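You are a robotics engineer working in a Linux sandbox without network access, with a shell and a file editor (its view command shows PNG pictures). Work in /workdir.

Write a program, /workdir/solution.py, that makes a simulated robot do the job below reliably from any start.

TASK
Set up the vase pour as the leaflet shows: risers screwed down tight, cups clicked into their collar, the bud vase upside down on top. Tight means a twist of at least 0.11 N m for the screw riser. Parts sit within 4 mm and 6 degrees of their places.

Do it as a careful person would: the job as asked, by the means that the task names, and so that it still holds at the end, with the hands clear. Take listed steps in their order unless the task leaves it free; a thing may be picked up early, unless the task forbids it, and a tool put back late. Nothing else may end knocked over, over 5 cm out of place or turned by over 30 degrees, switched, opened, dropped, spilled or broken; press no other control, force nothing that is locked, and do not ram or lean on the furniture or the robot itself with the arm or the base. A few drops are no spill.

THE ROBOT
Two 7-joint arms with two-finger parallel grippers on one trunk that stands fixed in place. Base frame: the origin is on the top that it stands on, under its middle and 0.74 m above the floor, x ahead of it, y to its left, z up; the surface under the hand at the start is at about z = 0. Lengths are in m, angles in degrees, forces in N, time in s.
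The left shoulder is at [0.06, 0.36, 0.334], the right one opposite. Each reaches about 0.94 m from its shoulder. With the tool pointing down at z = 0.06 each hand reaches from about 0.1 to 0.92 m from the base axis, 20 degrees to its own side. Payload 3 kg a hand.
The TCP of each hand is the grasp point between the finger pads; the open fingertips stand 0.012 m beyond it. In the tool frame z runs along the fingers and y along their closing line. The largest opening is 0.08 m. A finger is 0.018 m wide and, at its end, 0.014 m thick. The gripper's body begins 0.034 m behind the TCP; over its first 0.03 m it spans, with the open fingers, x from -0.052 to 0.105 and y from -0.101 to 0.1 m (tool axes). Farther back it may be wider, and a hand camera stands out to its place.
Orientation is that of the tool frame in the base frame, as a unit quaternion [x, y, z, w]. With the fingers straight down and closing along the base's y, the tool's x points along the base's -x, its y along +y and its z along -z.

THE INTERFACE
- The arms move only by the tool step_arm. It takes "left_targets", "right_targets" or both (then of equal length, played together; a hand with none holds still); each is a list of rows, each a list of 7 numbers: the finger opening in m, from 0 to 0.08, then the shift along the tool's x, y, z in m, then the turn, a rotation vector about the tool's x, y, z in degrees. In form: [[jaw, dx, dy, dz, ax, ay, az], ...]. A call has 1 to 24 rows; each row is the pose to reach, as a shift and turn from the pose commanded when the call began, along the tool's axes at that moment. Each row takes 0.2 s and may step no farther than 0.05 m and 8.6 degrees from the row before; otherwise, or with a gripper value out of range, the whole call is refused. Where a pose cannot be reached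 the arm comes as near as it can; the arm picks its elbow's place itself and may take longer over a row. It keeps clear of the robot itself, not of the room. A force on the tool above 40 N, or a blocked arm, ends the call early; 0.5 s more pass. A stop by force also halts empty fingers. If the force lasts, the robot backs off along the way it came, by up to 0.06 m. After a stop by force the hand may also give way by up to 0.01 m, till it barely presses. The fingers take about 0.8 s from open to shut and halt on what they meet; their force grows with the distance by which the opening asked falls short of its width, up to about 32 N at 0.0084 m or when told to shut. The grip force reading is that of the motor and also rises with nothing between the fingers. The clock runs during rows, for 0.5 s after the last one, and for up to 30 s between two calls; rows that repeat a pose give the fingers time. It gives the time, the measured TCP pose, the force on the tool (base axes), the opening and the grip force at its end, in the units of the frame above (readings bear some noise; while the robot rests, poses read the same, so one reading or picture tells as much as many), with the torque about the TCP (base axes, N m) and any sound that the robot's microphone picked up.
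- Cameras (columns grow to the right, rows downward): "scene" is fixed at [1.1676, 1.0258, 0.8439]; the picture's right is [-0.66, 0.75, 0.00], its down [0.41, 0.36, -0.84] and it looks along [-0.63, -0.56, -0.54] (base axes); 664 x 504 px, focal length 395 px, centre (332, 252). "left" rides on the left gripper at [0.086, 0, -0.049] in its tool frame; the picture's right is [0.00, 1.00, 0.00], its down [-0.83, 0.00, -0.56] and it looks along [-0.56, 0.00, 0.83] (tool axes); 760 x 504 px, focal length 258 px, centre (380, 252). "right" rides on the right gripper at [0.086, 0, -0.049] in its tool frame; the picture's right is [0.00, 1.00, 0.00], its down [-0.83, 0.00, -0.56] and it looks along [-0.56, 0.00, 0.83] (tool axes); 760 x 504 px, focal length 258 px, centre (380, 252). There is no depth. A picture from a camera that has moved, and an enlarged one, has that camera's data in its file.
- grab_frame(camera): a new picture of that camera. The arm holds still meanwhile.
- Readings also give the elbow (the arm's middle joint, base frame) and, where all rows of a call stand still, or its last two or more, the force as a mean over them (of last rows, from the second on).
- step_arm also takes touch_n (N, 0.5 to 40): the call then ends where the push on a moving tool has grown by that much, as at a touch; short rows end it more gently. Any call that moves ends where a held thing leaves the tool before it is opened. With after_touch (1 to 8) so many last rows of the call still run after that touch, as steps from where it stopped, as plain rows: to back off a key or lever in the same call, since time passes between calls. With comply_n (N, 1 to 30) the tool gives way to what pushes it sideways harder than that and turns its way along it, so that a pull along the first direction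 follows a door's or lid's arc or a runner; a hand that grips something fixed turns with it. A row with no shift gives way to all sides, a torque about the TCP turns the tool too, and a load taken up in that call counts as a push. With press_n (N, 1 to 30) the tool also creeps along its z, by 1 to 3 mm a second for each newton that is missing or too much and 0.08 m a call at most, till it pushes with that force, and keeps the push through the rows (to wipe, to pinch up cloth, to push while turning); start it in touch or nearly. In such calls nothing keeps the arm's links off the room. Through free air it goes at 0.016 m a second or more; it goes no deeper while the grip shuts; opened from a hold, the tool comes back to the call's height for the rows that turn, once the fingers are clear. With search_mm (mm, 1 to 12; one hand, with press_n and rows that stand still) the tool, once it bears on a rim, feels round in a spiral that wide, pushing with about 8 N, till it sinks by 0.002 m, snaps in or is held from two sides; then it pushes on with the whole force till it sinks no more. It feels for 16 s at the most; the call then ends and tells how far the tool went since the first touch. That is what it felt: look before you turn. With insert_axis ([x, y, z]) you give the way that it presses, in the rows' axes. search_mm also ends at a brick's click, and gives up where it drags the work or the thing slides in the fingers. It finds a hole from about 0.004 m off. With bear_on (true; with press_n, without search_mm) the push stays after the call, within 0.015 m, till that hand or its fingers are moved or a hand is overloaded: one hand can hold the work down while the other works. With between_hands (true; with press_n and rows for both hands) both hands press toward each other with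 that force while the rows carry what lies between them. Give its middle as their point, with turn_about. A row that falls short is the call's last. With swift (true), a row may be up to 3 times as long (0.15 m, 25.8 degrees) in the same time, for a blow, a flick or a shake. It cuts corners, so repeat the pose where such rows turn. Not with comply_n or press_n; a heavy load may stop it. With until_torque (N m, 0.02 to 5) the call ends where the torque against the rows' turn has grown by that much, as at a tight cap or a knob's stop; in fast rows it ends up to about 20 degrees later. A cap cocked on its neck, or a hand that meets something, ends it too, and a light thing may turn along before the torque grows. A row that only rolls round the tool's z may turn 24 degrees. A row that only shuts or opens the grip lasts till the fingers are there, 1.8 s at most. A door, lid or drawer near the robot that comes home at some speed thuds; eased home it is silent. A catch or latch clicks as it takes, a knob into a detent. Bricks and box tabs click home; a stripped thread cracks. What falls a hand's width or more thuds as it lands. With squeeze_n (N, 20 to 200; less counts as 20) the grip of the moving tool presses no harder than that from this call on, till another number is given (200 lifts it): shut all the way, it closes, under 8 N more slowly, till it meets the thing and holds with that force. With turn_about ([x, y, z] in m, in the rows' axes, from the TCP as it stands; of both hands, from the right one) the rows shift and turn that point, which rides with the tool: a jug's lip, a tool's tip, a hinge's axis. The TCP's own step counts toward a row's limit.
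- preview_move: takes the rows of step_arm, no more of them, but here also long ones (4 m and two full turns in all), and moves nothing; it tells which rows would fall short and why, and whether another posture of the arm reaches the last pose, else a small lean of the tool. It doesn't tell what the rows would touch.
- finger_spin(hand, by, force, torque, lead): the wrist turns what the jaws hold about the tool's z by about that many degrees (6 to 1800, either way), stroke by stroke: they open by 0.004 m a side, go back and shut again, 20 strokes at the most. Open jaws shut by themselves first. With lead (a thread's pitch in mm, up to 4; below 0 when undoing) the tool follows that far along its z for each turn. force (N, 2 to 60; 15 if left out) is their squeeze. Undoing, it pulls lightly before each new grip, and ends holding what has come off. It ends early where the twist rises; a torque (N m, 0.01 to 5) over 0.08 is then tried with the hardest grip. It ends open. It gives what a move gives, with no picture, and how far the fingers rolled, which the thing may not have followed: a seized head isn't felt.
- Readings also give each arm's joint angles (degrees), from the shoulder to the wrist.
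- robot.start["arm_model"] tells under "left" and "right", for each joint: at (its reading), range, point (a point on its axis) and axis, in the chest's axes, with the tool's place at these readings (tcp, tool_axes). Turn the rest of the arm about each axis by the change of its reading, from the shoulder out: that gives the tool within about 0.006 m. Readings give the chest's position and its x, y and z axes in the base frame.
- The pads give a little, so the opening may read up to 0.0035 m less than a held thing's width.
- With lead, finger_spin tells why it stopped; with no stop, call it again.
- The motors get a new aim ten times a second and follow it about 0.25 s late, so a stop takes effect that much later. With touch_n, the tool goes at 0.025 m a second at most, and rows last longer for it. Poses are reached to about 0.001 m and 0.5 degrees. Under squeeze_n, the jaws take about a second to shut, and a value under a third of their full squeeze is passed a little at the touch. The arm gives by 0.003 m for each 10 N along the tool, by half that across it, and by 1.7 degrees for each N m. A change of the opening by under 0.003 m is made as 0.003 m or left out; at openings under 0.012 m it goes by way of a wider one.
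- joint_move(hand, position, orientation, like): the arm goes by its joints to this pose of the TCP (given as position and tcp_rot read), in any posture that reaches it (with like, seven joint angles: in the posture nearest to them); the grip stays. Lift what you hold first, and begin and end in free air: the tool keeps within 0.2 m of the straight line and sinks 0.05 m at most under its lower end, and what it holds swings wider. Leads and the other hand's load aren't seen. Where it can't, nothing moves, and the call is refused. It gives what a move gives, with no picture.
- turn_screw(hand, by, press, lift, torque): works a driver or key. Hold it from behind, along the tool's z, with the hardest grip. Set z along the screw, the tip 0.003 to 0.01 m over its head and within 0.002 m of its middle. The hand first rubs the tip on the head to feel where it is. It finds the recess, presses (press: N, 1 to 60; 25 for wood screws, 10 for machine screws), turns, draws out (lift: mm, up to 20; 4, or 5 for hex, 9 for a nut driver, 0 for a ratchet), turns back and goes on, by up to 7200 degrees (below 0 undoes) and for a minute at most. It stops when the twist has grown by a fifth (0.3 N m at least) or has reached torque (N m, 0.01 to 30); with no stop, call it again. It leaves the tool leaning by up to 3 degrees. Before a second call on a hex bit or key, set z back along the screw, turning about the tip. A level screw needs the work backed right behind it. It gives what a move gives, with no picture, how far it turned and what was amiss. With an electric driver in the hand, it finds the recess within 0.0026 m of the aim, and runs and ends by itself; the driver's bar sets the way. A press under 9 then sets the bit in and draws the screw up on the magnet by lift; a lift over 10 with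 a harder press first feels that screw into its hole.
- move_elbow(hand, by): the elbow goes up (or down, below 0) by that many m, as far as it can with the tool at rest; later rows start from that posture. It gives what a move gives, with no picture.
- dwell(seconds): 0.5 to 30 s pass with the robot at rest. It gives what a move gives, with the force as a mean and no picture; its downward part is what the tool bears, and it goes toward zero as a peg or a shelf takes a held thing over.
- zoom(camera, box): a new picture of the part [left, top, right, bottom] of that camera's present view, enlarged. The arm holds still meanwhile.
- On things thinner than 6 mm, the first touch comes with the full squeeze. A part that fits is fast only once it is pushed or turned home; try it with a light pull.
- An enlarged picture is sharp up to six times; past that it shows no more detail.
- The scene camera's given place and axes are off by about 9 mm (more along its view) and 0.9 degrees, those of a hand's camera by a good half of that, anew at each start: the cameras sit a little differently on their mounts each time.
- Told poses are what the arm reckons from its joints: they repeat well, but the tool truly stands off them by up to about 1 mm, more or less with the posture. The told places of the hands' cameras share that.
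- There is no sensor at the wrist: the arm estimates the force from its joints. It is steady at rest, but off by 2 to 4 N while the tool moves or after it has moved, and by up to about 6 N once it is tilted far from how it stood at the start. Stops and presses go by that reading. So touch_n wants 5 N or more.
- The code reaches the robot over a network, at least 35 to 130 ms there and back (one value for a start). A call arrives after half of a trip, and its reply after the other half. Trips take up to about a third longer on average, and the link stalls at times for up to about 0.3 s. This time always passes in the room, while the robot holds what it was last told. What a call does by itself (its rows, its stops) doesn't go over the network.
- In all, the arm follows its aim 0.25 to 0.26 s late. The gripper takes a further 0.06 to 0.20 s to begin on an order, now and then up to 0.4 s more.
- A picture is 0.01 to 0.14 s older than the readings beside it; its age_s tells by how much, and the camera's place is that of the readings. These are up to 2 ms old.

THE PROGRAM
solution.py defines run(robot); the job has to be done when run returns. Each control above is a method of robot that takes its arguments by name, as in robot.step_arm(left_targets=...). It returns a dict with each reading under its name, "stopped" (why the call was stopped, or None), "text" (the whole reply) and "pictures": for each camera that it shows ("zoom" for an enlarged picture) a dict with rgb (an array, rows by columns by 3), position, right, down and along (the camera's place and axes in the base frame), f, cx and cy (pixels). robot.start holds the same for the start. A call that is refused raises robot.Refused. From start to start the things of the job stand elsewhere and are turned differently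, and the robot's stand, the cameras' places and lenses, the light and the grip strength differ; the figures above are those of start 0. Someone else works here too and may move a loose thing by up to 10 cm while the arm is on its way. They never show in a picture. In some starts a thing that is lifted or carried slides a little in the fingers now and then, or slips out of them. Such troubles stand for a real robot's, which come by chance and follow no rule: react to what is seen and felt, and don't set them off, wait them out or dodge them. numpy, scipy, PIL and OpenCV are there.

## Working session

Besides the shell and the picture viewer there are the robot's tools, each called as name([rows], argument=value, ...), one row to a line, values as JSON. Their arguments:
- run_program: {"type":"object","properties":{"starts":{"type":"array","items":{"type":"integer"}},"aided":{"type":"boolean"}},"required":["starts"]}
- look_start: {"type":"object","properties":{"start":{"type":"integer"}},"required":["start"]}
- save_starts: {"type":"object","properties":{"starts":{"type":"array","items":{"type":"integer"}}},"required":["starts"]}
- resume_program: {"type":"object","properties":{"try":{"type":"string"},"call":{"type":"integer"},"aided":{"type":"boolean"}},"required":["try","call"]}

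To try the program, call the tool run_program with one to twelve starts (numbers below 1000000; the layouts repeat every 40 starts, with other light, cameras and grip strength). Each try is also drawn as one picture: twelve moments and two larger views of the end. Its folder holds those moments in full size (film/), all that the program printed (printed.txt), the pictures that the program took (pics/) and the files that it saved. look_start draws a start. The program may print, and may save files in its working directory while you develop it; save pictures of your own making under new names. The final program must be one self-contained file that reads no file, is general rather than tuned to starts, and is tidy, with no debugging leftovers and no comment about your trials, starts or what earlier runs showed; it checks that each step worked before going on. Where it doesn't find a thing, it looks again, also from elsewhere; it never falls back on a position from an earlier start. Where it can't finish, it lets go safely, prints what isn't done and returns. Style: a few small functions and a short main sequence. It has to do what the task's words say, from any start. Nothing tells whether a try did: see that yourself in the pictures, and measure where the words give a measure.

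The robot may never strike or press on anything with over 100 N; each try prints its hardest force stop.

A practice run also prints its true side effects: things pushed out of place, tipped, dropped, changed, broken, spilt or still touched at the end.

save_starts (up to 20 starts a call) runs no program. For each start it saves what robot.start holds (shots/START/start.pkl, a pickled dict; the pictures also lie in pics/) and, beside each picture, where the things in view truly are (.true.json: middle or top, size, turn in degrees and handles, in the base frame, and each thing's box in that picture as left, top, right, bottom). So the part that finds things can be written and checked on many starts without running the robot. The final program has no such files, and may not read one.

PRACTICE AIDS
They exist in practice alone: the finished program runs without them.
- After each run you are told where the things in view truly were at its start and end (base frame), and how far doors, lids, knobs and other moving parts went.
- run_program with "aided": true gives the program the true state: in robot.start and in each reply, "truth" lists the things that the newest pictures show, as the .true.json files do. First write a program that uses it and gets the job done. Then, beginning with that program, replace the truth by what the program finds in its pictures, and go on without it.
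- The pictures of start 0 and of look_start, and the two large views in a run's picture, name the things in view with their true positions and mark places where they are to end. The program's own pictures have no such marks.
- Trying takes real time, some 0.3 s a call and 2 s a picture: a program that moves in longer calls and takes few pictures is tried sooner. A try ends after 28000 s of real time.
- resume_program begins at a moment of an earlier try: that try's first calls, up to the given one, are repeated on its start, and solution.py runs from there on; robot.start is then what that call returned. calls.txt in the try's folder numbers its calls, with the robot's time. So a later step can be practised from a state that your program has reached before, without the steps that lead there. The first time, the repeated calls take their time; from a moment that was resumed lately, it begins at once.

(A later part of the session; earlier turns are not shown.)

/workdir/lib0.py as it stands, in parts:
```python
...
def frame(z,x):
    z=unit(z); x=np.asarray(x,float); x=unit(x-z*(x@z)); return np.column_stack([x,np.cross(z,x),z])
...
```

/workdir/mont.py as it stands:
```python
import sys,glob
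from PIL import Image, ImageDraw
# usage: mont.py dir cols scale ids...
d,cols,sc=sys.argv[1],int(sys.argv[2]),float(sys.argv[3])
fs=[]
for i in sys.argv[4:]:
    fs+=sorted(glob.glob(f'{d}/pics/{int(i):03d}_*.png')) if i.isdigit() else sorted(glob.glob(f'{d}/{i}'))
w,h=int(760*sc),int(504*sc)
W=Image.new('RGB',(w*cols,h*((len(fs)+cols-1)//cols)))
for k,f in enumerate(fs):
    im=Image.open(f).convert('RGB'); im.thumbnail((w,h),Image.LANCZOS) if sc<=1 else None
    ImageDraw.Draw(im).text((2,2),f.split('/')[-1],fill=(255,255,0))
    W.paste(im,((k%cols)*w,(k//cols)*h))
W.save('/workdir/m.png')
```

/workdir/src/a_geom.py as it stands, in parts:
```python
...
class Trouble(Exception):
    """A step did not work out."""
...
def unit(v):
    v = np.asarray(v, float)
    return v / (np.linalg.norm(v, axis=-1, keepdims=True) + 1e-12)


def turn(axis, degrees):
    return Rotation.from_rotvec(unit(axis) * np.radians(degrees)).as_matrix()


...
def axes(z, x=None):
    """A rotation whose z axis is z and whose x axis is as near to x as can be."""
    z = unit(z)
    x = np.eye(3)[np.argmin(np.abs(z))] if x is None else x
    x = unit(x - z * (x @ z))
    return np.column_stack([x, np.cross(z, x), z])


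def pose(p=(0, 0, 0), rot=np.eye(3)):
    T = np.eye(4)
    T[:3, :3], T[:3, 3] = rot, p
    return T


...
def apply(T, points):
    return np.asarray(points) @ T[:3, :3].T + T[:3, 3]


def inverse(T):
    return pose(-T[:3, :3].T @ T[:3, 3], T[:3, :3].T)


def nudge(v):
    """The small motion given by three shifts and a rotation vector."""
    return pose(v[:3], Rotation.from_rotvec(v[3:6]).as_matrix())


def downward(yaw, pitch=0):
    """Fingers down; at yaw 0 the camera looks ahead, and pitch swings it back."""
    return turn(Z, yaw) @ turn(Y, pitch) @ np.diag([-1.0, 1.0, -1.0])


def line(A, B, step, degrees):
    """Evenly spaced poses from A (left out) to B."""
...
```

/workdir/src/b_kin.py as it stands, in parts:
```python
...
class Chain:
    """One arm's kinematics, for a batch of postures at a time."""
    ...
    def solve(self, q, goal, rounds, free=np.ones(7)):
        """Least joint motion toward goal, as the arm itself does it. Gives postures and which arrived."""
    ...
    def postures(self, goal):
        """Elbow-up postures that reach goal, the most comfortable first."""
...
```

```bash
cd /workdir; cat > src/x_base.py <<'E'
import pickle
CAM_P=np.array([0.086,0,-0.049]); CAM_A=unit([-0.5625,0,0.8269])
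def cam_pose(at,yaw,pitch,dist):
    R=downward(yaw,pitch); return pose(np.asarray(at,float)-dist*(R@CAM_A)-R@CAM_P,R)
LOG=None
def log(*a):
    global LOG
    if LOG is None: LOG=open('log.txt','w')
    print(*a,file=LOG,flush=True)
class XArm:
    def __init__(s,robot,side):
        s.robot=robot; s.side=side; s.take(robot.start); s.T=s.M.copy(); s.jaw=0.08 if s.w>0.07 else 0.0
        s.K=Chain(robot.start,side) if 'arm_model' in robot.start else None
    def take(s,r):
        s.r=r; s.M=pose(r[s.side+'_position'],Rotation.from_quat(r[s.side+'_tcp_rot']).as_matrix())
        s.w=r[s.side+'_width']; s.f=np.array(r[s.side+'_force']); s.q=np.radians(r[s.side+'_joint angles'])
    def say(s,tag):
        r=s.r
        extra=[l for l in r['text'].split('\n') if not l.startswith(('left_','right_','chest','clock','head','left joints','right joints'))]
        log(tag,'t',r['clock'],'p',np.round(s.M[:3,3]*1000,1),'err',np.round((s.M-s.T)[:3,3]*1000,1),'w',s.w,'gf',r[s.side+'_finger_force'],'F',s.f,'Tq',r[s.side+'_wrist_torque'],extra)
    def rows(s,poses,jaw=None):
        if jaw is not None: s.jaw=jaw
        out=[]
        for P in poses:
            D=inverse(s.T)@P; out.append([s.jaw,*map(float,D[:3,3]),*map(float,Rotation.from_matrix(D[:3,:3]).as_rotvec(degrees=True))])
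        return out
    def go(s,T=None,jaw=None,step=0.03,deg=8.0,hold=0,**kw):
        T=s.T if T is None else T
        poses=line(s.T,T,step,deg)+[T]*hold
        for k in range(0,len(poses),24):
            ch=poses[k:k+24]
            r=s.robot.step_arm(**{s.side+'_targets':s.rows(ch,jaw)},**kw); s.take(r); s.T=ch[-1]
            if r['stopped'] or np.linalg.norm((s.M-s.T)[:3,3])>0.01:
                s.T=s.M.copy(); break
        return r
    def jm(s,T,q=None):
        q=s.K.postures(T)[0] if q is None else q
        r=s.robot.joint_move(hand=s.side,position=T[:3,3].tolist(),orientation=Rotation.from_matrix(T[:3,:3]).as_quat().tolist(),like=np.degrees(q).tolist())
        s.take(r); s.T=T.copy()
    def call(s,name,**kw):
        r=getattr(s.robot,name)(**kw); s.take(r); return r
    def pic(s):
        r=s.robot.grab_frame(camera=s.side); s.take(r); return r['pictures'][s.side]
    def zoom(s,box):
        return s.robot.zoom(camera=s.side,box=[int(b) for b in box])['pictures']['zoom']
def xproject(pic,P):
    d=np.asarray(P,float)-pic['position']; z=d@np.array(pic['along'])
    return np.stack([pic['cx']+pic['f']*(d@np.array(pic['right']))/z,pic['cy']+pic['f']*(d@np.array(pic['down']))/z],-1)
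E
cat > src/x_cal.py <<'E'
def run(robot):
    out=[]
    A={s:XArm(robot,s) for s in('left','right')}
    for s,o,g in(('right','left',1),('left','right',-1)):
        A[o].jm(pose([0.45,0.45*g,0.33],downward(0)))
        for at,yaw,pitch,d in (([0.55,-0.28*g,0],0,25,0.36),([0.54,-0.05*g,0],0,25,0.36),([0.54,0,0],-40*g,30,0.3),([0.54,0,0],60*g,0,0.36),([0.54,0,0],110*g,52,0.3),([0.54,0,0],150*g,20,0.3),([0.54,0,0],200*g,30,0.3)):
            T=cam_pose(at,yaw,pitch,d)
            A[s].jm(T); A[s].say('jm'); 
            A[s].go(hold=1); A[s].say('hold')
            out.append((s,A[s].pic(),A[s].r.get('truth'),A[s].M.copy()))
        out.append((s+'_fingers',A[s].zoom([190,300,570,504]),None,A[s].M.copy()))
    pickle.dump(out,open('views.pkl','wb'))
E
cat src/a_geom.py src/b_kin.py src/x_base.py src/x_cal.py > solution.py
```

```text
(no output)
```

run_program(starts=[1,4,9], aided=true)

```text
start 1: the program crashed; ended at 5 s after 4 calls; force stops 0; side effects: none; picture: runs/008_start1/film.png
truly, at the start (base frame, m): drip pan middle [0.457, 0.027, 0.014], turned -167.0 degrees; white canvas middle [0.497, 0.344, 0.045], turned 88.0 degrees; pocket level middle [0.532, -0.183, 0.023], turned -169.0 degrees; wide cup middle [0.356, 0.268, 0.047], turned -174.0 degrees; bud vase middle [0.334, 0.379, 0.061], turned 11.0 degrees; screw riser middle [0.592, -0.302, 0.026], turned 114.0 degrees; screw riser middle [0.585, -0.244, 0.032], turned 101.0 degrees; screw riser middle [0.526, -0.332, 0.032], turned 101.0 degrees; screw riser middle [0.418, -0.185, 0.026], turned 2.0 degrees; cup collar middle [0.454, -0.391, 0.021], turned -75.0 degrees; slim cup middle [0.438, -0.266, 0.026], turned 77.0 degrees; parts board middle [0.478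, -0.27, 0.005], turned 101.0 degrees; parts board middle [0.447, 0.346, 0.025], turned 88.0 degrees; leaflet middle [0.163, -0.047, 0.133], turned 88.0 degrees; paint-stained t-shirt middle [0.24, -0.535, 0.054], its own corners (two of the hem, then the upper outer ends) [[0.219, -0.629, 0.002], [0.223, -0.592, 0.001], [0.318, -0.634, 0.021], [0.256, -0.63, 0.002]], the middle of its top edge [0.239, -0.486, 0.099], 12% lying open
truly, at the end (base frame, m): drip pan middle [0.457, 0.027, 0.014], turned -167.0 degrees; white canvas middle [0.497, 0.344, 0.045], turned 88.0 degrees; pocket level middle [0.532, -0.183, 0.023], turned -169.0 degrees; wide cup middle [0.356, 0.268, 0.047], turned -174.0 degrees; bud vase middle [0.334, 0.379, 0.061], turned 11.0 degrees; screw riser middle [0.592, -0.302, 0.026], turned 114.0 degrees; screw riser middle [0.585, -0.244, 0.032], turned 101.0 degrees; screw riser middle [0.526, -0.332, 0.032], turned 101.0 degrees; screw riser middle [0.418, -0.185, 0.026], turned 2.0 degrees; cup collar middle [0.454, -0.391, 0.021], turned -75.0 degrees; slim cup middle [0.438, -0.266, 0.026], turned 77.0 degrees; parts board middle [0.478, -0.27, 0.005], turned 101.0 degrees; parts board middle [0.447, 0.346, 0.025], turned 88.0 degrees
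Traceback (most recent call last):
  File "solution.py", line 219, in run
    out.append((s,A[s].pic(),A[s].r.get('truth'),A[s].M.copy()))
                  ~~~~~~~~^^
  File "solution.py", line 204, in pic
    r=s.robot.grab_frame(camera=s.side); s.take(r); return r['pictures'][s.side]
                                         ~~~~~~^^^
  File "solution.py", line 176, in take
    s.r=r; s.M=pose(r[s.side+'_position'],Rotation.from_quat(r[s.side+'_tcp_rot']).as_matrix())
                    ~^^^^^^^^^^^^^^^^^^^^
KeyError: 'right_position'

start 4: the program crashed; ended at 5 s after 4 calls; force stops 0; side effects: none; picture: runs/008_start4/film.png
truly, at the start (base frame, m): drip pan middle [0.546, 0.072, 0.014], turned 94.0 degrees; white canvas middle [0.639, 0.385, 0.045], turned 93.0 degrees; pocket level middle [0.694, -0.209, 0.023], turned 18.0 degrees; wide cup middle [0.377, 0.446, 0.038], turned 143.0 degrees; bud vase middle [0.455, 0.306, 0.061], turned -67.0 degrees; screw riser middle [0.695, -0.283, 0.026], turned 120.0 degrees; screw riser middle [0.634, -0.303, 0.026], turned 149.0 degrees; screw riser middle [0.56, -0.235, 0.026], turned 163.0 degrees; screw riser middle [0.598, -0.089, 0.017], turned -72.0 degrees; cup collar middle [0.671, -0.13, 0.022], turned 17.0 degrees; slim cup middle [0.539, -0.164, 0.026], turned -123.0 degrees; parts board middle [0.583, -0.241, 0.005], turned 106.0 degrees; parts board middle [0.589, 0.383, 0.025], turned 93.0 degrees; paint-stained t-shirt middle [0.34, -0.485, 0.054], its own corners (two of the hem, then the upper outer ends) [[0.319, -0.579, 0.002], [0.323, -0.542, 0.001], [0.418, -0.584, 0.021], [0.356, -0.58, 0.002]], the middle of its top edge [0.339, -0.436, 0.099], 12% lying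 open; leaflet middle [0.237, 0.014, 0.133], turned 95.0 degrees
truly, at the end (base frame, m): drip pan middle [0.546, 0.072, 0.014], turned 94.0 degrees; white canvas middle [0.639, 0.385, 0.045], turned 93.0 degrees; pocket level middle [0.694, -0.209, 0.023], turned 18.0 degrees; wide cup middle [0.377, 0.446, 0.038], turned 143.0 degrees; bud vase middle [0.455, 0.306, 0.061], turned -67.0 degrees; screw riser middle [0.695, -0.283, 0.026], turned 120.0 degrees; screw riser middle [0.634, -0.303, 0.026], turned 149.0 degrees; screw riser middle [0.56, -0.235, 0.026], turned 163.0 degrees; screw riser middle [0.598, -0.089, 0.017], turned -72.0 degrees; cup collar middle [0.671, -0.13, 0.022], turned 17.0 degrees; slim cup middle [0.539, -0.164, 0.026], turned -123.0 degrees; parts board middle [0.583, -0.241, 0.005], turned 106.0 degrees; parts board middle [0.589, 0.383, 0.025], turned 93.0 degrees; paint-stained t-shirt middle [0.34, -0.485, 0.054], its own corners (two of the hem, then the upper outer ends) [[0.319, -0.579, 0.002], [0.323, -0.542, 0.001], [0.418, -0.584, 0.021], [0.356, -0.58, 0.002]], the middle of its top edge [0.339, -0.436, 0.099], 12% lying open
Traceback (most recent call last):
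  File "solution.py", line 219, in run
    out.append((s,A[s].pic(),A[s].r.get('truth'),A[s].M.copy()))
                  ~~~~~~~~^^
  File "solution.py", line 204, in pic
    r=s.robot.grab_frame(camera=s.side); s.take(r); return r['pictures'][s.side]
                                         ~~~~~~^^^
  File "solution.py", line 176, in take
    s.r=r; s.M=pose(r[s.side+'_position'],Rotation.from_quat(r[s.side+'_tcp_rot']).as_matrix())
                    ~^^^^^^^^^^^^^^^^^^^^
KeyError: 'right_position'

start 9: the program crashed; ended at 5 s after 4 calls; force stops 0; side effects: none; picture: runs/008_start9/film.png
truly, at the start (base frame, m): drip pan middle [0.596, 0.05, 0.014], turned -5.0 degrees; white canvas middle [0.635, 0.353, 0.045], turned 92.0 degrees; pocket level middle [0.698, -0.162, 0.023], turned 14.0 degrees; wide cup middle [0.464, 0.488, 0.042], turned -1.0 degrees; bud vase middle [0.478, 0.24, 0.061], turned -143.0 degrees; screw riser middle [0.679, -0.296, 0.032], turned 93.0 degrees; screw riser middle [0.64, -0.243, 0.026], turned -51.0 degrees; screw riser middle [0.621, -0.314, 0.026], turned -91.0 degrees; screw riser middle [0.622, -0.104, 0.022], turned 165.0 degrees; cup collar middle [0.51, -0.349, 0.021], turned 14.0 degrees; slim cup middle [0.516, -0.225, 0.026], turned 28.0 degrees; parts board middle [0.565, -0.232, 0.005], turned 93.0 degrees; leaflet middle [0.256, 0.11, 0.133], turned 88.0 degrees; parts board middle [0.585, 0.351, 0.025], turned 92.0 degrees; paint-stained t-shirt middle [0.34, -0.485, 0.054], its own corners (two of the hem, then the upper outer ends) [[0.319, -0.579, 0.002], [0.323, -0.542, 0.001], [0.418, -0.583, 0.021], [0.356, -0.58, 0.002]], the middle of its top edge [0.339, -0.436,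 0.099], 12% lying open
truly, at the end (base frame, m): drip pan middle [0.596, 0.05, 0.014], turned -5.0 degrees; white canvas middle [0.635, 0.353, 0.045], turned 92.0 degrees; pocket level middle [0.698, -0.162, 0.023], turned 14.0 degrees; wide cup middle [0.464, 0.488, 0.042], turned -1.0 degrees; bud vase middle [0.478, 0.24, 0.061], turned -143.0 degrees; screw riser middle [0.679, -0.296, 0.032], turned 93.0 degrees; screw riser middle [0.64, -0.243, 0.026], turned -51.0 degrees; screw riser middle [0.621, -0.314, 0.026], turned -91.0 degrees; screw riser middle [0.622, -0.104, 0.022], turned 165.0 degrees; cup collar middle [0.51, -0.349, 0.021], turned 14.0 degrees; slim cup middle [0.516, -0.225, 0.026], turned 28.0 degrees; parts board middle [0.565, -0.232, 0.005], turned 93.0 degrees; parts board middle [0.585, 0.351, 0.025], turned 92.0 degrees; paint-stained t-shirt middle [0.34, -0.485, 0.054], its own corners (two of the hem, then the upper outer ends) [[0.319, -0.579, 0.002], [0.323, -0.542, 0.001], [0.418, -0.583, 0.021], [0.356, -0.58, 0.002]], the middle of its top edge [0.339, -0.436, 0.099], 12% lying open
Traceback (most recent call last):
  File "solution.py", line 219, in run
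    out.append((s,A[s].pic(),A[s].r.get('truth'),A[s].M.copy()))
                  ~~~~~~~~^^
  File "solution.py", line 204, in pic
    r=s.robot.grab_frame(camera=s.side); s.take(r); return r['pictures'][s.side]
                                         ~~~~~~^^^
  File "solution.py", line 176, in take
    s.r=r; s.M=pose(r[s.side+'_position'],Rotation.from_quat(r[s.side+'_tcp_rot']).as_matrix())
                    ~^^^^^^^^^^^^^^^^^^^^
KeyError: 'right_position'
```

```bash
cd /workdir; sed -i "s/r=s.robot.grab_frame(camera=s.side); s.take(r); return/r=s.robot.grab_frame(camera=s.side); s.truth=r.get('truth'); return/" src/x_base.py; sed -i "s/A\[s\].r.get('truth')/A[s].truth/" src/x_cal.py; cat src/a_geom.py src/b_kin.py src/x_base.py src/x_cal.py > solution.py
```

```text
(no output)
```

run_program(starts=[9], aided=true)

```text
start 9: the program ran to its end; ended at 51 s after 46 calls; force stops 0; side effects: none; picture: runs/009_start9/film.png
truly, at the start (base frame, m): drip pan middle [0.596, 0.05, 0.014], turned -5.0 degrees; white canvas middle [0.635, 0.353, 0.045], turned 92.0 degrees; pocket level middle [0.698, -0.162, 0.023], turned 14.0 degrees; wide cup middle [0.464, 0.488, 0.042], turned -1.0 degrees; bud vase middle [0.478, 0.24, 0.061], turned -143.0 degrees; screw riser middle [0.679, -0.296, 0.032], turned 93.0 degrees; screw riser middle [0.64, -0.243, 0.026], turned -51.0 degrees; screw riser middle [0.621, -0.314, 0.026], turned -91.0 degrees; screw riser middle [0.622, -0.104, 0.022], turned 165.0 degrees; cup collar middle [0.51, -0.349, 0.021], turned 14.0 degrees; slim cup middle [0.516, -0.225, 0.026], turned 28.0 degrees; parts board middle [0.565, -0.232, 0.005], turned 93.0 degrees; leaflet middle [0.256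, 0.11, 0.133], turned 88.0 degrees; parts board middle [0.585, 0.351, 0.025], turned 92.0 degrees; paint-stained t-shirt middle [0.34, -0.485, 0.054], its own corners (two of the hem, then the upper outer ends) [[0.319, -0.579, 0.002], [0.323, -0.542, 0.001], [0.418, -0.583, 0.021], [0.356, -0.58, 0.002]], the middle of its top edge [0.339, -0.436, 0.099], 12% lying open
truly, at the end (base frame, m): drip pan middle [0.596, 0.05, 0.014], turned -5.0 degrees; white canvas middle [0.635, 0.353, 0.045], turned 92.0 degrees; pocket level middle [0.698, -0.162, 0.023], turned 14.0 degrees; wide cup middle [0.464, 0.488, 0.042], turned -1.0 degrees; bud vase middle [0.478, 0.24, 0.061], turned -143.0 degrees; screw riser middle [0.679, -0.296, 0.032], turned 93.0 degrees; screw riser middle [0.64, -0.243, 0.026], turned -51.0 degrees; screw riser middle [0.621, -0.314, 0.026], turned -91.0 degrees; screw riser middle [0.622, -0.104, 0.022], turned 165.0 degrees; cup collar middle [0.51, -0.349, 0.021], turned 14.0 degrees; slim cup middle [0.516, -0.225, 0.026], turned 28.0 degrees; leaflet middle [0.256, 0.11, 0.133], turned 88.0 degrees; paint-stained t-shirt middle [0.34, -0.485, 0.054], its own corners (two of the hem, then the upper outer ends) [[0.319, -0.579, 0.002], [0.323, -0.542, 0.001], [0.418, -0.583, 0.021], [0.356, -0.58, 0.002]], the middle of its top edge [0.339, -0.436, 0.099], 12% lying open; parts board middle [0.565, -0.232, 0.005], turned 93.0 degrees; parts board middle [0.585, 0.351, 0.025], turned 92.0 degrees
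```

```bash
cd /workdir; cut -c1-150 runs/009_start9/log.txt | head -16; python3 mont.py runs/009_start9 4 0.6 'pics/*right.png' 'pics/*left.png' 'pics/*zoom.png'
```

```text
jm t 3.4 p [ 550.  -279.5  274.7] err [0.5 0.5 0.1] w 0.0799 gf 0.1 F [-0.1 -1.   0. ] Tq [0.21, 0.0, -0.13] []
hold t 4.4 p [ 550.  -280.2  274.5] err [ 0.5 -0.2 -0.1] w 0.0799 gf 0.1 F [ 0.  -0.9  0.2] Tq [0.18, 0.0, -0.12] []
jm t 6.0 p [539.9 -49.4 275. ] err [0.4 0.6 0.4] w 0.0799 gf 0.1 F [ 0.5 -0.4 -1.8] Tq [0.06, 0.22, 0.05] []
hold t 7.0 p [539.4 -49.8 274.5] err [-0.1  0.2 -0.1] w 0.0799 gf 0.1 F [-0.3 -0.5 -1. ] Tq [0.09, 0.04, 0.04] []
jm t 8.6 p [561.8 -17.5 213.9] err [0.4 0.4 0.2] w 0.0799 gf 0.0 F [-0.8 -3.1 -2. ] Tq [0.34, 0.09, -0.18] []
hold t 9.6 p [561.6 -17.6 213.7] err [ 0.2  0.3 -0. ] w 0.0799 gf 0.1 F [-0.7 -3.2 -2.1] Tq [0.35, 0.12, -0.18] []
jm t 12.7 p [ 481.7 -101.1  248.4] err [-0.1 -0.2 -0.3] w 0.0799 gf 0.0 F [-1.1 -0.3 -1.6] Tq [0.07, -0.05, -0.11] []
hold t 13.7 p [ 481.9 -100.9  248.3] err [ 0.1 -0.  -0.4] w 0.0799 gf 0.1 F [-1.  -0.1 -1.2] Tq [0.07, -0.03, -0.11] []
jm t 16.3 p [504.1 100.3 188.3] err [0.3 0.8 0.6] w 0.0799 gf 0.1 F [ 1.1 -0.3  3.2] Tq [0.43, 0.05, -0.13] []
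hold t 17.4 p [504.2 100.  188.3] err [0.4 0.5 0.6] w 0.0799 gf 0.1 F [ 1.1 -0.3  3.4] Tq [0.44, 0.06, -0.13] []
jm t 19.6 p [548.7  -4.7 215.2] err [ 0.3  0.1 -0.1] w 0.0799 gf 0.1 F [-0.3  1.9  1. ] Tq [-0.09, -0.16, -0.19] []
hold t 20.6 p [547.9  -4.8 215.3] err [-0.5  0.  -0. ] w 0.0799 gf 0.1 F [-0.1  1.9  1.4] Tq [-0.06, -0.15, -0.19] []
jm t 22.4 p [513.7  -9.8 213.6] err [-0.1 -0.3 -0.1] w 0.0799 gf 0.1 F [2.8 1.2 0.9] Tq [0.04, 0.26, -0.14] []
hold t 23.4 p [513.9  -9.7 213.4] err [ 0.1 -0.2 -0.3] w 0.0799 gf 0.0 F [2.9 1.2 0.9] Tq [0.03, 0.26, -0.13] []
jm t 29.0 p [549.9 279.8 274.7] err [ 0.4 -0.2  0.1] w 0.0799 gf 0.1 F [0.6 1.  1.5] Tq [-0.07, 0.01, -0.04] []
hold t 30.0 p [549.8 279.8 274.7] err [ 0.3 -0.2  0.1] w 0.0799 gf 0.0 F [0.7 1.  1.3] Tq [-0.07, 0.02, -0.04] []
```

View /workdir/m.png

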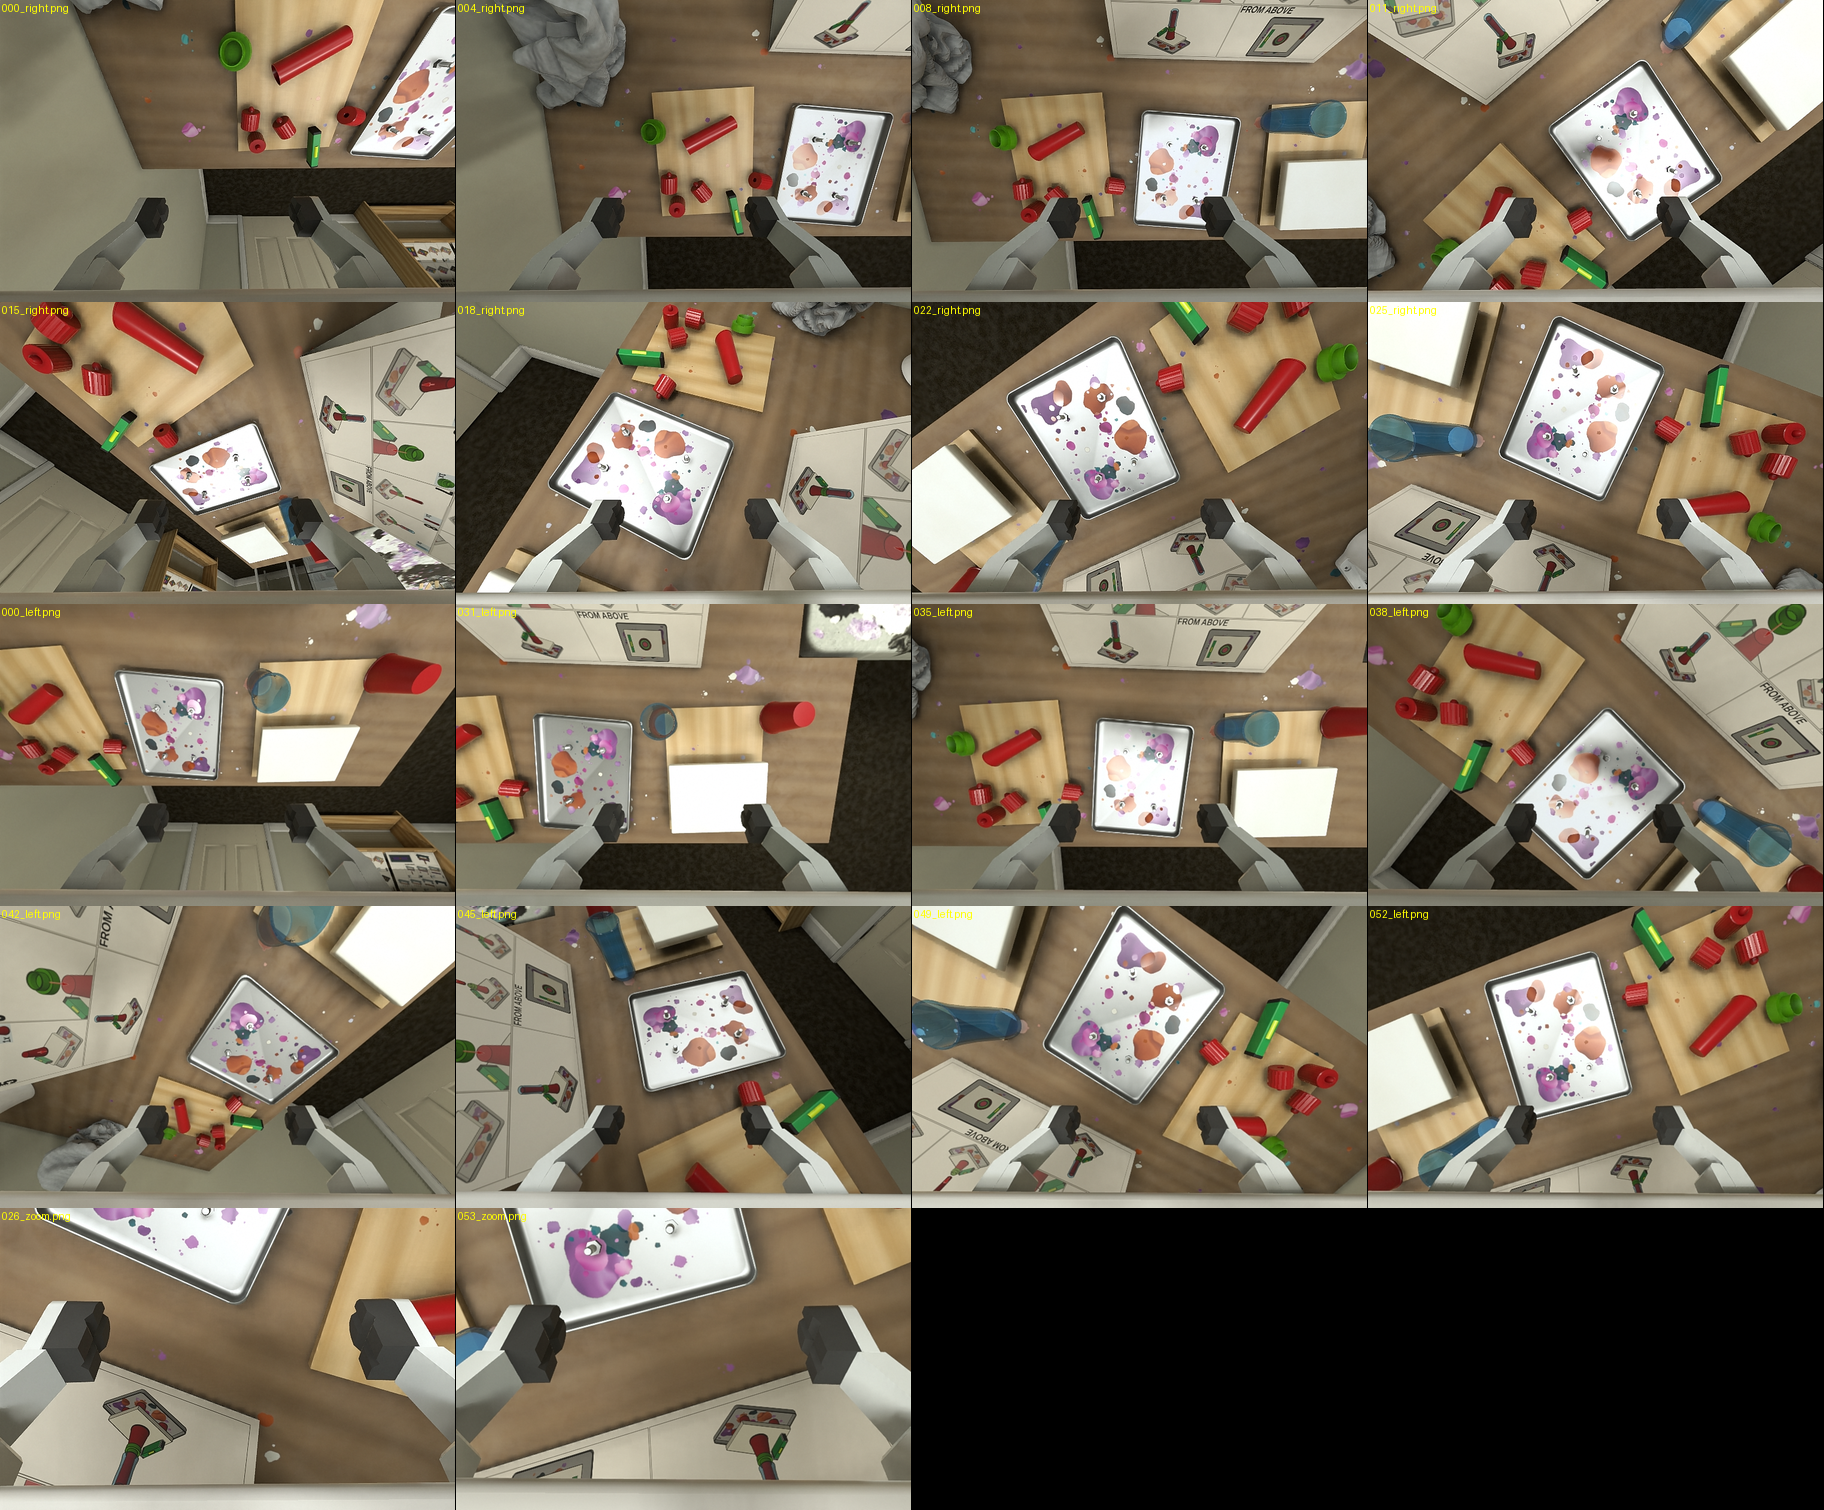

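```bash
cd /workdir; cat > src/d_cam.py <<'E'
# ---------------------------------------------------------------- cameras

MOUNT = pose([0.086, 0, -0.049], axes([-0.5625, 0, 0.8269], Y))


@dataclass
class View:
    """A picture with its camera: told is the reported pose, fix the correction of the mount."""
    rgb: np.ndarray
    told: np.ndarray
    f: float
    middle: np.ndarray
    fix: np.ndarray
    jaw: float = OPEN

    @classmethod
    def of(cls, picture, fix, jaw):
        rot = Rotation.from_matrix(np.transpose([picture[k] for k in ("right", "down", "along")])).as_matrix()
        middle = np.array([picture["cx"], picture["cy"]]) - 0.5
        return cls(np.asarray(picture["rgb"], np.uint8), pose(picture["position"], rot), picture["f"], middle, fix, jaw)

    @property
    def T(self):
        return self.told @ self.fix

    @property
    def eye(self):
        return self.T[:3, 3]

    def project(self, points):
        local = apply(inverse(self.T), points)
        return self.middle + self.f * local[..., :2] / np.maximum(local[..., 2:], 1e-3)

    def rays(self, pixels):
        flat = (np.asarray(pixels, float) - self.middle) / self.f
        return unit(np.concatenate([flat, np.ones_like(flat[..., :1])], -1) @ self.T[:3, :3].T)

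    def on_plane(self, pixels, z):
        rays = self.rays(pixels)
        return self.eye + rays * (z - self.eye[2]) / np.minimum(rays[..., 2:], -1e-3)

    def sample(self, image, pixels):
        pixels = np.clip(pixels, -1e4, 1e4).astype(np.float32)
        return cv2.remap(image, pixels[..., 0], pixels[..., 1], cv2.INTER_LINEAR)

    def clear(self):
        """Mask of the pixels that the camera's own hand does not hide."""
        mask = np.ones(self.rgb.shape[:2], np.uint8)
        tool = self.told @ inverse(MOUNT)
        for middle, half in [*finger_boxes(self.jaw), ([0, 0, -0.06], [0.022, 0.1, 0.021])]:
            corners = apply(tool, middle + CORNERS * (np.array(half) + 0.0012))
            cv2.fillConvexPoly(mask, cv2.convexHull(self.project(corners).astype(np.int32)), 0)
        return mask


def floor_grid(x_range, y_range, z, pitch):
    x, y = np.meshgrid(np.arange(*x_range, pitch), np.arange(*y_range, pitch), indexing="ij")
    return np.stack([x, y, np.full_like(x, z)], -1)


def track_marks(views, reach):
    """Follows paint marks near the middle of the table through the views: pixels, NaN where unseen."""
    pitch, half = 0.0008, 11
    grid = floor_grid((0.3, 0.78), (-0.24, 0.24), 0.002, pitch)
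    maps, valid = [], []
    for view in views:
        pixels = view.project(grid)
        lab = view.sample(cv2.cvtColor(view.rgb.astype(np.float32) / 255, cv2.COLOR_RGB2LAB), pixels)
        maps.append(lab * np.float32([0.3, 1, 1]))
        valid.append(cv2.erode(view.sample(view.clear(), pixels), np.ones((2 * half + 1,) * 2)))
    edge = half + reach + 1
    tracks = []
    for first in (0, len(views) - 1):
        inner = np.pad(valid[first][edge:-edge, edge:-edge], edge)
        marks = cv2.goodFeaturesToTrack(maps[first][..., 1] - 0.5 * maps[first][..., 2], 120, 0.01, 9, mask=inner, blockSize=9)
        for col, row in marks[:, 0].astype(int):
            patch = maps[first][row - half:row + half + 1, col - half:col + half + 1]
            track = np.full((len(views), 2), np.nan)
            for k, view in enumerate(views):
                match = cv2.matchTemplate(maps[k][row - edge:row + edge + 1, col - edge:col + edge + 1], patch, cv2.TM_CCOEFF_NORMED)
                i, j = np.array(np.unravel_index(match[1:-1, 1:-1].argmax(), (2 * reach + 1,) * 2)) + 1
                if match[i, j] > 0.85 and valid[k][row + i - reach - 1, col + j - reach - 1]:
                    di, dj = vertex(*match[i - 1:i + 2, j]), vertex(*match[i, j - 1:j + 2])
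                    track[k] = view.project(grid[row, col] + pitch * np.array([i + di - reach - 1, j + dj - reach - 1, 0]))
            if np.isfinite(track[:, 0]).sum() >= 4:
                tracks.append(track)
    return np.array(tracks)


def vertex(before, peak, after):
    """Where the parabola through three even samples has its top."""
    return np.clip(0.5 * (after - before) / np.maximum(2 * peak - before - after, 1e-9), -1, 1)


def ray_misses(views, tracks):
    """By how far each ray misses the point where the rays of its track meet best."""
    seen = np.isfinite(tracks[..., 0])
    rays = np.stack([view.rays(np.nan_to_num(tracks[:, k])) for k, view in enumerate(views)], 1)
    eyes = np.array([view.eye for view in views])
    across = (np.eye(3) - rays[..., None] * rays[..., None, :]) * seen[..., None, None]
    points = np.linalg.solve(across.sum(1), np.einsum("tvij,vj->ti", across, eyes)[..., None])[..., 0]
    return np.einsum("tvij,tvj->tvi", across, points[:, None] - eyes), points


def calibrate(views):
    """The correction of a hand camera's mount under which its views agree on the marks."""
    v = np.zeros(6)
    for reach in (22, 6):
        tracks = track_marks([replace(view, fix=nudge(v)) for view in views], reach)
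        if len(tracks) < 12:
            raise Trouble("too few marks on the table to calibrate a hand camera")

        def misses(v):
            return ray_misses([replace(view, fix=nudge(v)) for view in views], tracks)[0]

        for limit in (0.002, 0.0008, 0.0006):
            v = least_squares(lambda v: np.r_[misses(v).ravel(), v * 0.02], v, loss="cauchy", f_scale=limit / 2).x
            worst = np.linalg.norm(misses(v), axis=2).max(1)
            tracks = tracks[worst <= max(2 * limit, np.median(worst))]
    return nudge(v)


E
cat > src/c_shape.py <<'E'
CORNERS = np.array([[x, y, z] for x in (-1, 1) for y in (-1, 1) for z in (-1, 1)], float)


def finger_boxes(jaw):
    """Middles and half sizes of the boxes that hold the fingers, in the tool frame."""
    links = [(0.007, 0.003, 0.007, 0.009), (0.012, -0.012, 0.007, 0.007), (0.017, -0.022, 0.008, 0.006),
             (0.019, -0.034, 0.009, 0.008)]
    return [(np.array([0, side * (jaw / 2 + y), z]), np.array([0.0095, dy, dz]))
            for side in (-1, 1) for y, z, dy, dz in links]


E
cat > t.py <<'E'
import pickle,time,sys
exec(''.join(open(f'src/{n}.py').read() for n in ('a_geom','b_kin','c_shape','d_cam')))
np.set_printoptions(precision=2,suppress=True,linewidth=150)
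D=pickle.load(open(sys.argv[1]+'/views.pkl','rb'))
ims=[]
for s in ('right','left'):
    V=[View.of(p,np.eye(4),0.08) for n,p,t,M in D if n==s][1:]
    Ms=[M for n,p,t,M in D if n==s][1:]
    print(np.mean([(inverse(M)@v.told) for M,v in zip(Ms,V)],0)[:3].ravel()*1000)
    t=time.time(); fix=calibrate(V); print(time.time()-t)
    print(s,fix[:3,3]*1000,Rotation.from_matrix(fix[:3,:3]).as_rotvec(degrees=True))
    V=[replace(v,fix=fix) for v in V]
    tr=track_marks(V,6); m,P=ray_misses(V,tr); seen=np.isfinite(tr[...,0]); e=np.linalg.norm(m,axis=2)
    print(len(tr),seen.sum(0),'median miss',np.median(e[seen])*1000,'z',np.percentile(P[:,2],[10,25,50,75,90])*1000)
    for k in range(len(V)): print('  ',np.median(m[seen[:,k],k],0)*1000,end='')
    print()
    z=[p for n,p,t,M in D if n==s+'_fingers'][0]; z=View.of(z,fix,0.08)
    im=z.rgb.copy(); c=z.clear(); cs,_=cv2.findContours(c,cv2.RETR_LIST,cv2.CHAIN_APPROX_NONE); cv2.drawContours(im,cs,-1,(255,0,0),1)
    tool=z.told@inverse(MOUNT)
    for y in(-0.04,0.04):
        for x in (-.009,.009):
            for zz in (0.012,0,-0.006): cv2.circle(im,tuple(np.round(z.project(apply(tool,[x,y,zz]))).astype(int)),2,(0,255,0),-1)
    ims.append(im)
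cv2.imwrite('m.png',np.hstack(ims)[...,::-1])
E
python3 t.py runs/009_start9
```

```text
[   0.59 -827.06 -562.11   86.   1000.      1.43   -1.05    0.15    1.67 -562.11  827.06  -48.82]
3.3993289470672607
right [-0.21  2.46  0.43] [-0.34 -0.02  0.63]
186 [174 173 138 162 166 182] median miss 0.22146557866787828 z [ 2.88  5.66  6.11  6.51 12.36]
   [ 0.03 -0.01 -0.02]   [0.05 0.14 0.02]   [ 0.03 -0.07 -0.03]   [ 0.15 -0.01  0.02]   [-0.05 -0.15 -0.02]   [-0.15  0.12  0.02]
[   0.59 -826.93 -562.31   86.36 1000.      0.89   -0.26   -0.01    0.72 -562.31  826.93  -49.07]
3.042640447616577
left [ 0.81  1.51 -4.  ] [ 0.55 -0.34 -0.52]
195 [174 189 168 167 182 189] median miss 0.26584468287932106 z [ 5.42  5.99  6.33  6.93 12.69]
   [-0.04  0.02 -0.01]   [ 0.11 -0.06 -0.  ]   [-0.17 -0.02 -0.06]   [0.34 0.   0.08]   [-0.03  0.02 -0.  ]   [-0.17  0.03  0.02]
```

View /workdir/m.png

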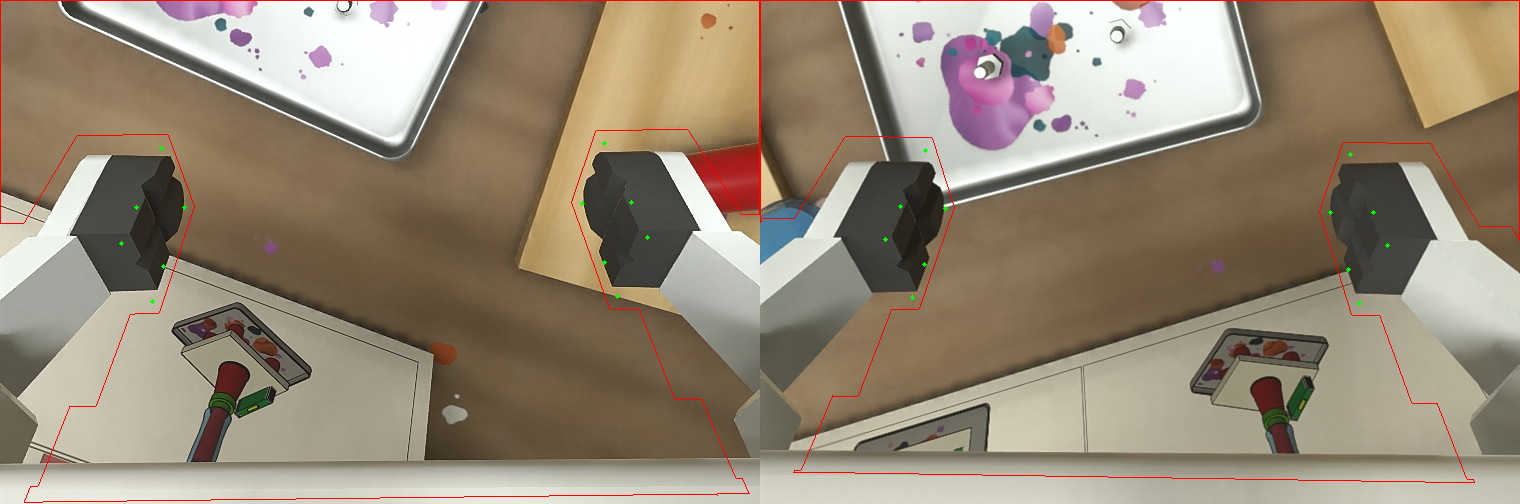

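```bash
cd /workdir; sed -i 's/(\[0, 0, -0.06\], \[0.022, 0.1, 0.021\])/([0, 0, -0.055], [0.024, 0.1, 0.018])/' src/d_cam.py; sed -i 's/floor_grid((0.3, 0.78), (-0.24, 0.24), 0.002, pitch)/floor_grid((0.3, 0.78), (-0.24, 0.24), 0.006, pitch)/' src/d_cam.py
cat > t.py <<'E'
import pickle,time,sys
exec(''.join(open(f'src/{n}.py').read() for n in ('a_geom','b_kin','c_shape','d_cam')))
np.set_printoptions(precision=2,suppress=True,linewidth=150)
D=pickle.load(open(sys.argv[1]+'/views.pkl','rb'))
VV=[]
for s in ('right','left'):
    V=[View.of(p,np.eye(4),0.08) for n,p,t,M in D if n==s]
    fix=calibrate(V[1:]); print(fix[:3,3]*1000); VV+=[replace(v,fix=fix) for v in V]
pickle.dump([(v.rgb,v.told,v.f,v.middle,v.fix) for v in VV],open('cal9.pkl','wb'))
P=pose([0.596,0.05,0],turn(Z,-5))
ims=[]
for z in (0.006,0.028):
    g=apply(P,floor_grid((-0.15,0.15),(-0.12,0.12),z,0.0004))
    st=np.array([v.sample(v.rgb,v.project(g)) for v in VV])
    im=np.median(st,0).astype(np.uint8)
    for x in range(-140,141,20): cv2.line(im,(0,int((x+150)/0.4)),(8,int((x+150)/0.4)),(255,0,0))
    for y in range(-100,101,20): cv2.line(im,(int((y+120)/0.4),0),(int((y+120)/0.4),8),(255,0,0))
    ims.append(im)
cv2.imwrite('m.png',np.hstack(ims)[...,::-1])
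E
python3 t.py runs/009_start9
```

```text
[-0.2   2.48  0.56]
[ 0.83  1.5  -4.08]
```

View /workdir/m.png

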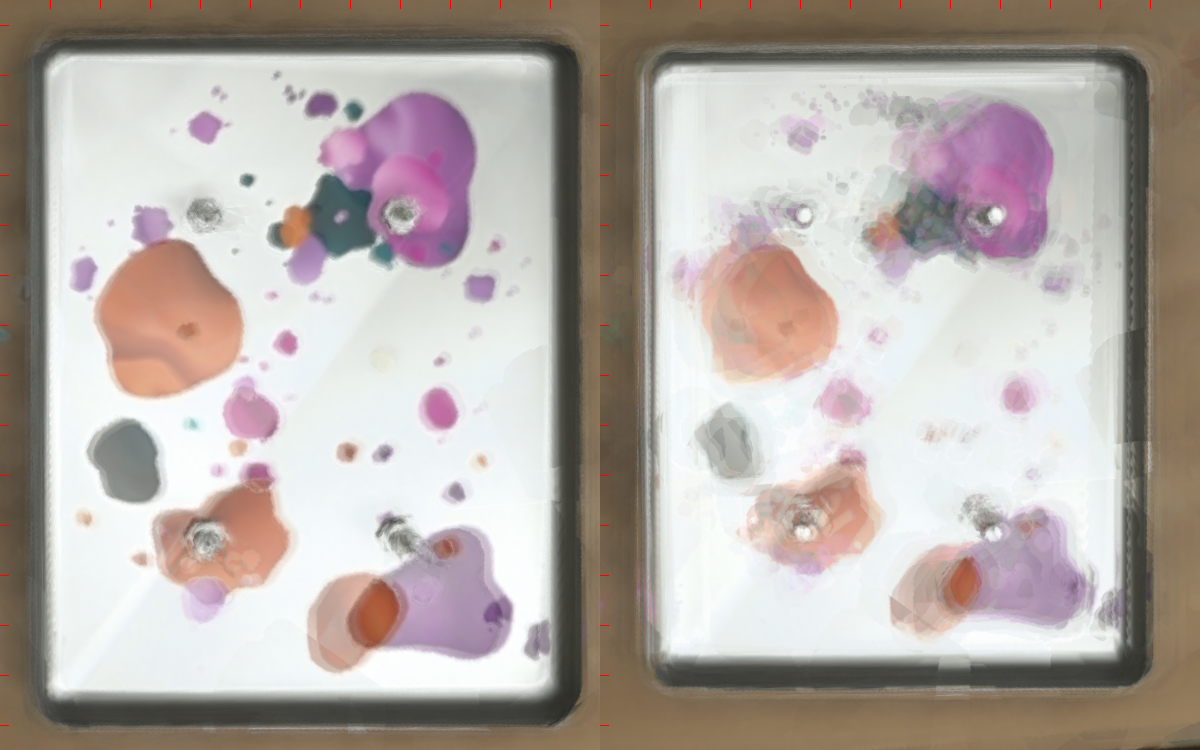

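```bash
cd /workdir; cat > src/x_e1.py <<'E'
def tr(A,names):
    A.pic()
    for t in (A.truth['things'] if isinstance(A.truth,dict) else A.truth):
        if t['name'] in names: log('   TRUTH',t['name'],t['centre'],t['yaw'],t['tilt'],t['foot_top_z'])
def run(robot):
    R=XArm(robot,'right'); L=XArm(robot,'left')
    L.jm(pose([0.45,0.45,0.33],downward(0)))
    pan=pose([0.5956,0.0497,0],turn(Z,-5.45))
    G=downward(5)
    R.jm(pose([0.679,-0.296,0.15],G))
    R.go(pose([0.679,-0.296,0.034],G),jaw=0.05); R.say('down')
    R.go(jaw=0.0); R.say('shut'); R.zoom([280,300,480,432])
    R.go(pose([0.679,-0.296,0.12],G)); R.say('up'); tr(R,['screw riser']); R.zoom([280,280,480,412])
    s=apply(pan,[-0.0635,-0.038,0])
    G=downward(60)
    R.jm(pose(s+[0,0,0.12],G))
    R.go(pose(s+[0,0,0.06],G)); R.say('over'); tr(R,['screw riser']); R.zoom([280,250,480,382])
    for z in np.arange(0.055,0.03,-0.002):
        R.go(pose(s+[0,0,z],G),hold=2); R.say('z')
        if R.f[2]>8: break
    tr(R,['screw riser']); R.zoom([280,250,480,382])
    for i in range(3):
        R.call('finger_spin',hand='right',by=720,force=15,torque=0.16,lead=1.25); R.T=R.M.copy(); R.say('spin'); log(R.r.keys()); tr(R,['screw riser','drip pan'])
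E
cat src/a_geom.py src/b_kin.py src/x_base.py src/x_e1.py > solution.py
```

```text
(no output)
```

run_program(starts=[9], aided=true)

```text
start 9: the program ran to its end; ended at 196 s after 28 calls; force stops 0; side effects: none; picture: runs/010_start9/film.png
truly, at the start (base frame, m): drip pan middle [0.596, 0.05, 0.014], turned -5.0 degrees; white canvas middle [0.635, 0.353, 0.045], turned 92.0 degrees; pocket level middle [0.698, -0.162, 0.023], turned 14.0 degrees; wide cup middle [0.464, 0.488, 0.042], turned -1.0 degrees; bud vase middle [0.478, 0.24, 0.061], turned -143.0 degrees; screw riser middle [0.679, -0.296, 0.032], turned 93.0 degrees; screw riser middle [0.64, -0.243, 0.026], turned -51.0 degrees; screw riser middle [0.621, -0.314, 0.026], turned -91.0 degrees; screw riser middle [0.622, -0.104, 0.022], turned 165.0 degrees; cup collar middle [0.51, -0.349, 0.021], turned 14.0 degrees; slim cup middle [0.516, -0.225, 0.026], turned 28.0 degrees; parts board middle [0.565, -0.232, 0.005], turned 93.0 degrees; leaflet middle [0.256, 0.11, 0.133], turned 88.0 degrees; parts board middle [0.585, 0.351, 0.025], turned 92.0 degrees; paint-stained t-shirt middle [0.34, -0.485, 0.054], its own corners (two of the hem, then the upper outer ends) [[0.319, -0.579, 0.002], [0.323, -0.542, 0.001], [0.418, -0.583, 0.021], [0.356, -0.58, 0.002]], the middle of its top edge [0.339, -0.436, 0.099], 12% lying open
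truly, at the end (base frame, m): drip pan middle [0.595, 0.05, 0.014], turned -5.0 degrees; white canvas middle [0.635, 0.353, 0.045], turned 92.0 degrees; pocket level middle [0.698, -0.162, 0.023], turned 14.0 degrees; wide cup middle [0.464, 0.488, 0.042], turned -1.0 degrees; bud vase middle [0.478, 0.24, 0.061], turned -143.0 degrees; screw riser middle [0.527, 0.017, 0.035], turned 153.0 degrees; screw riser middle [0.64, -0.243, 0.026], turned -51.0 degrees; screw riser middle [0.621, -0.314, 0.026], turned -91.0 degrees; screw riser middle [0.622, -0.104, 0.022], turned 165.0 degrees; cup collar middle [0.51, -0.349, 0.021], turned 14.0 degrees; slim cup middle [0.516, -0.225, 0.026], turned 28.0 degrees; parts board middle [0.565, -0.232, 0.005], turned 93.0 degrees; leaflet middle [0.256, 0.11, 0.133], turned 88.0 degrees; parts board middle [0.585, 0.351, 0.025], turned 92.0 degrees; parts board middle [0.4, 0.345, -0.212], turned 90.0 degrees; parts board middle [0.4, -0.23, -0.304], turned 90.0 degrees
```

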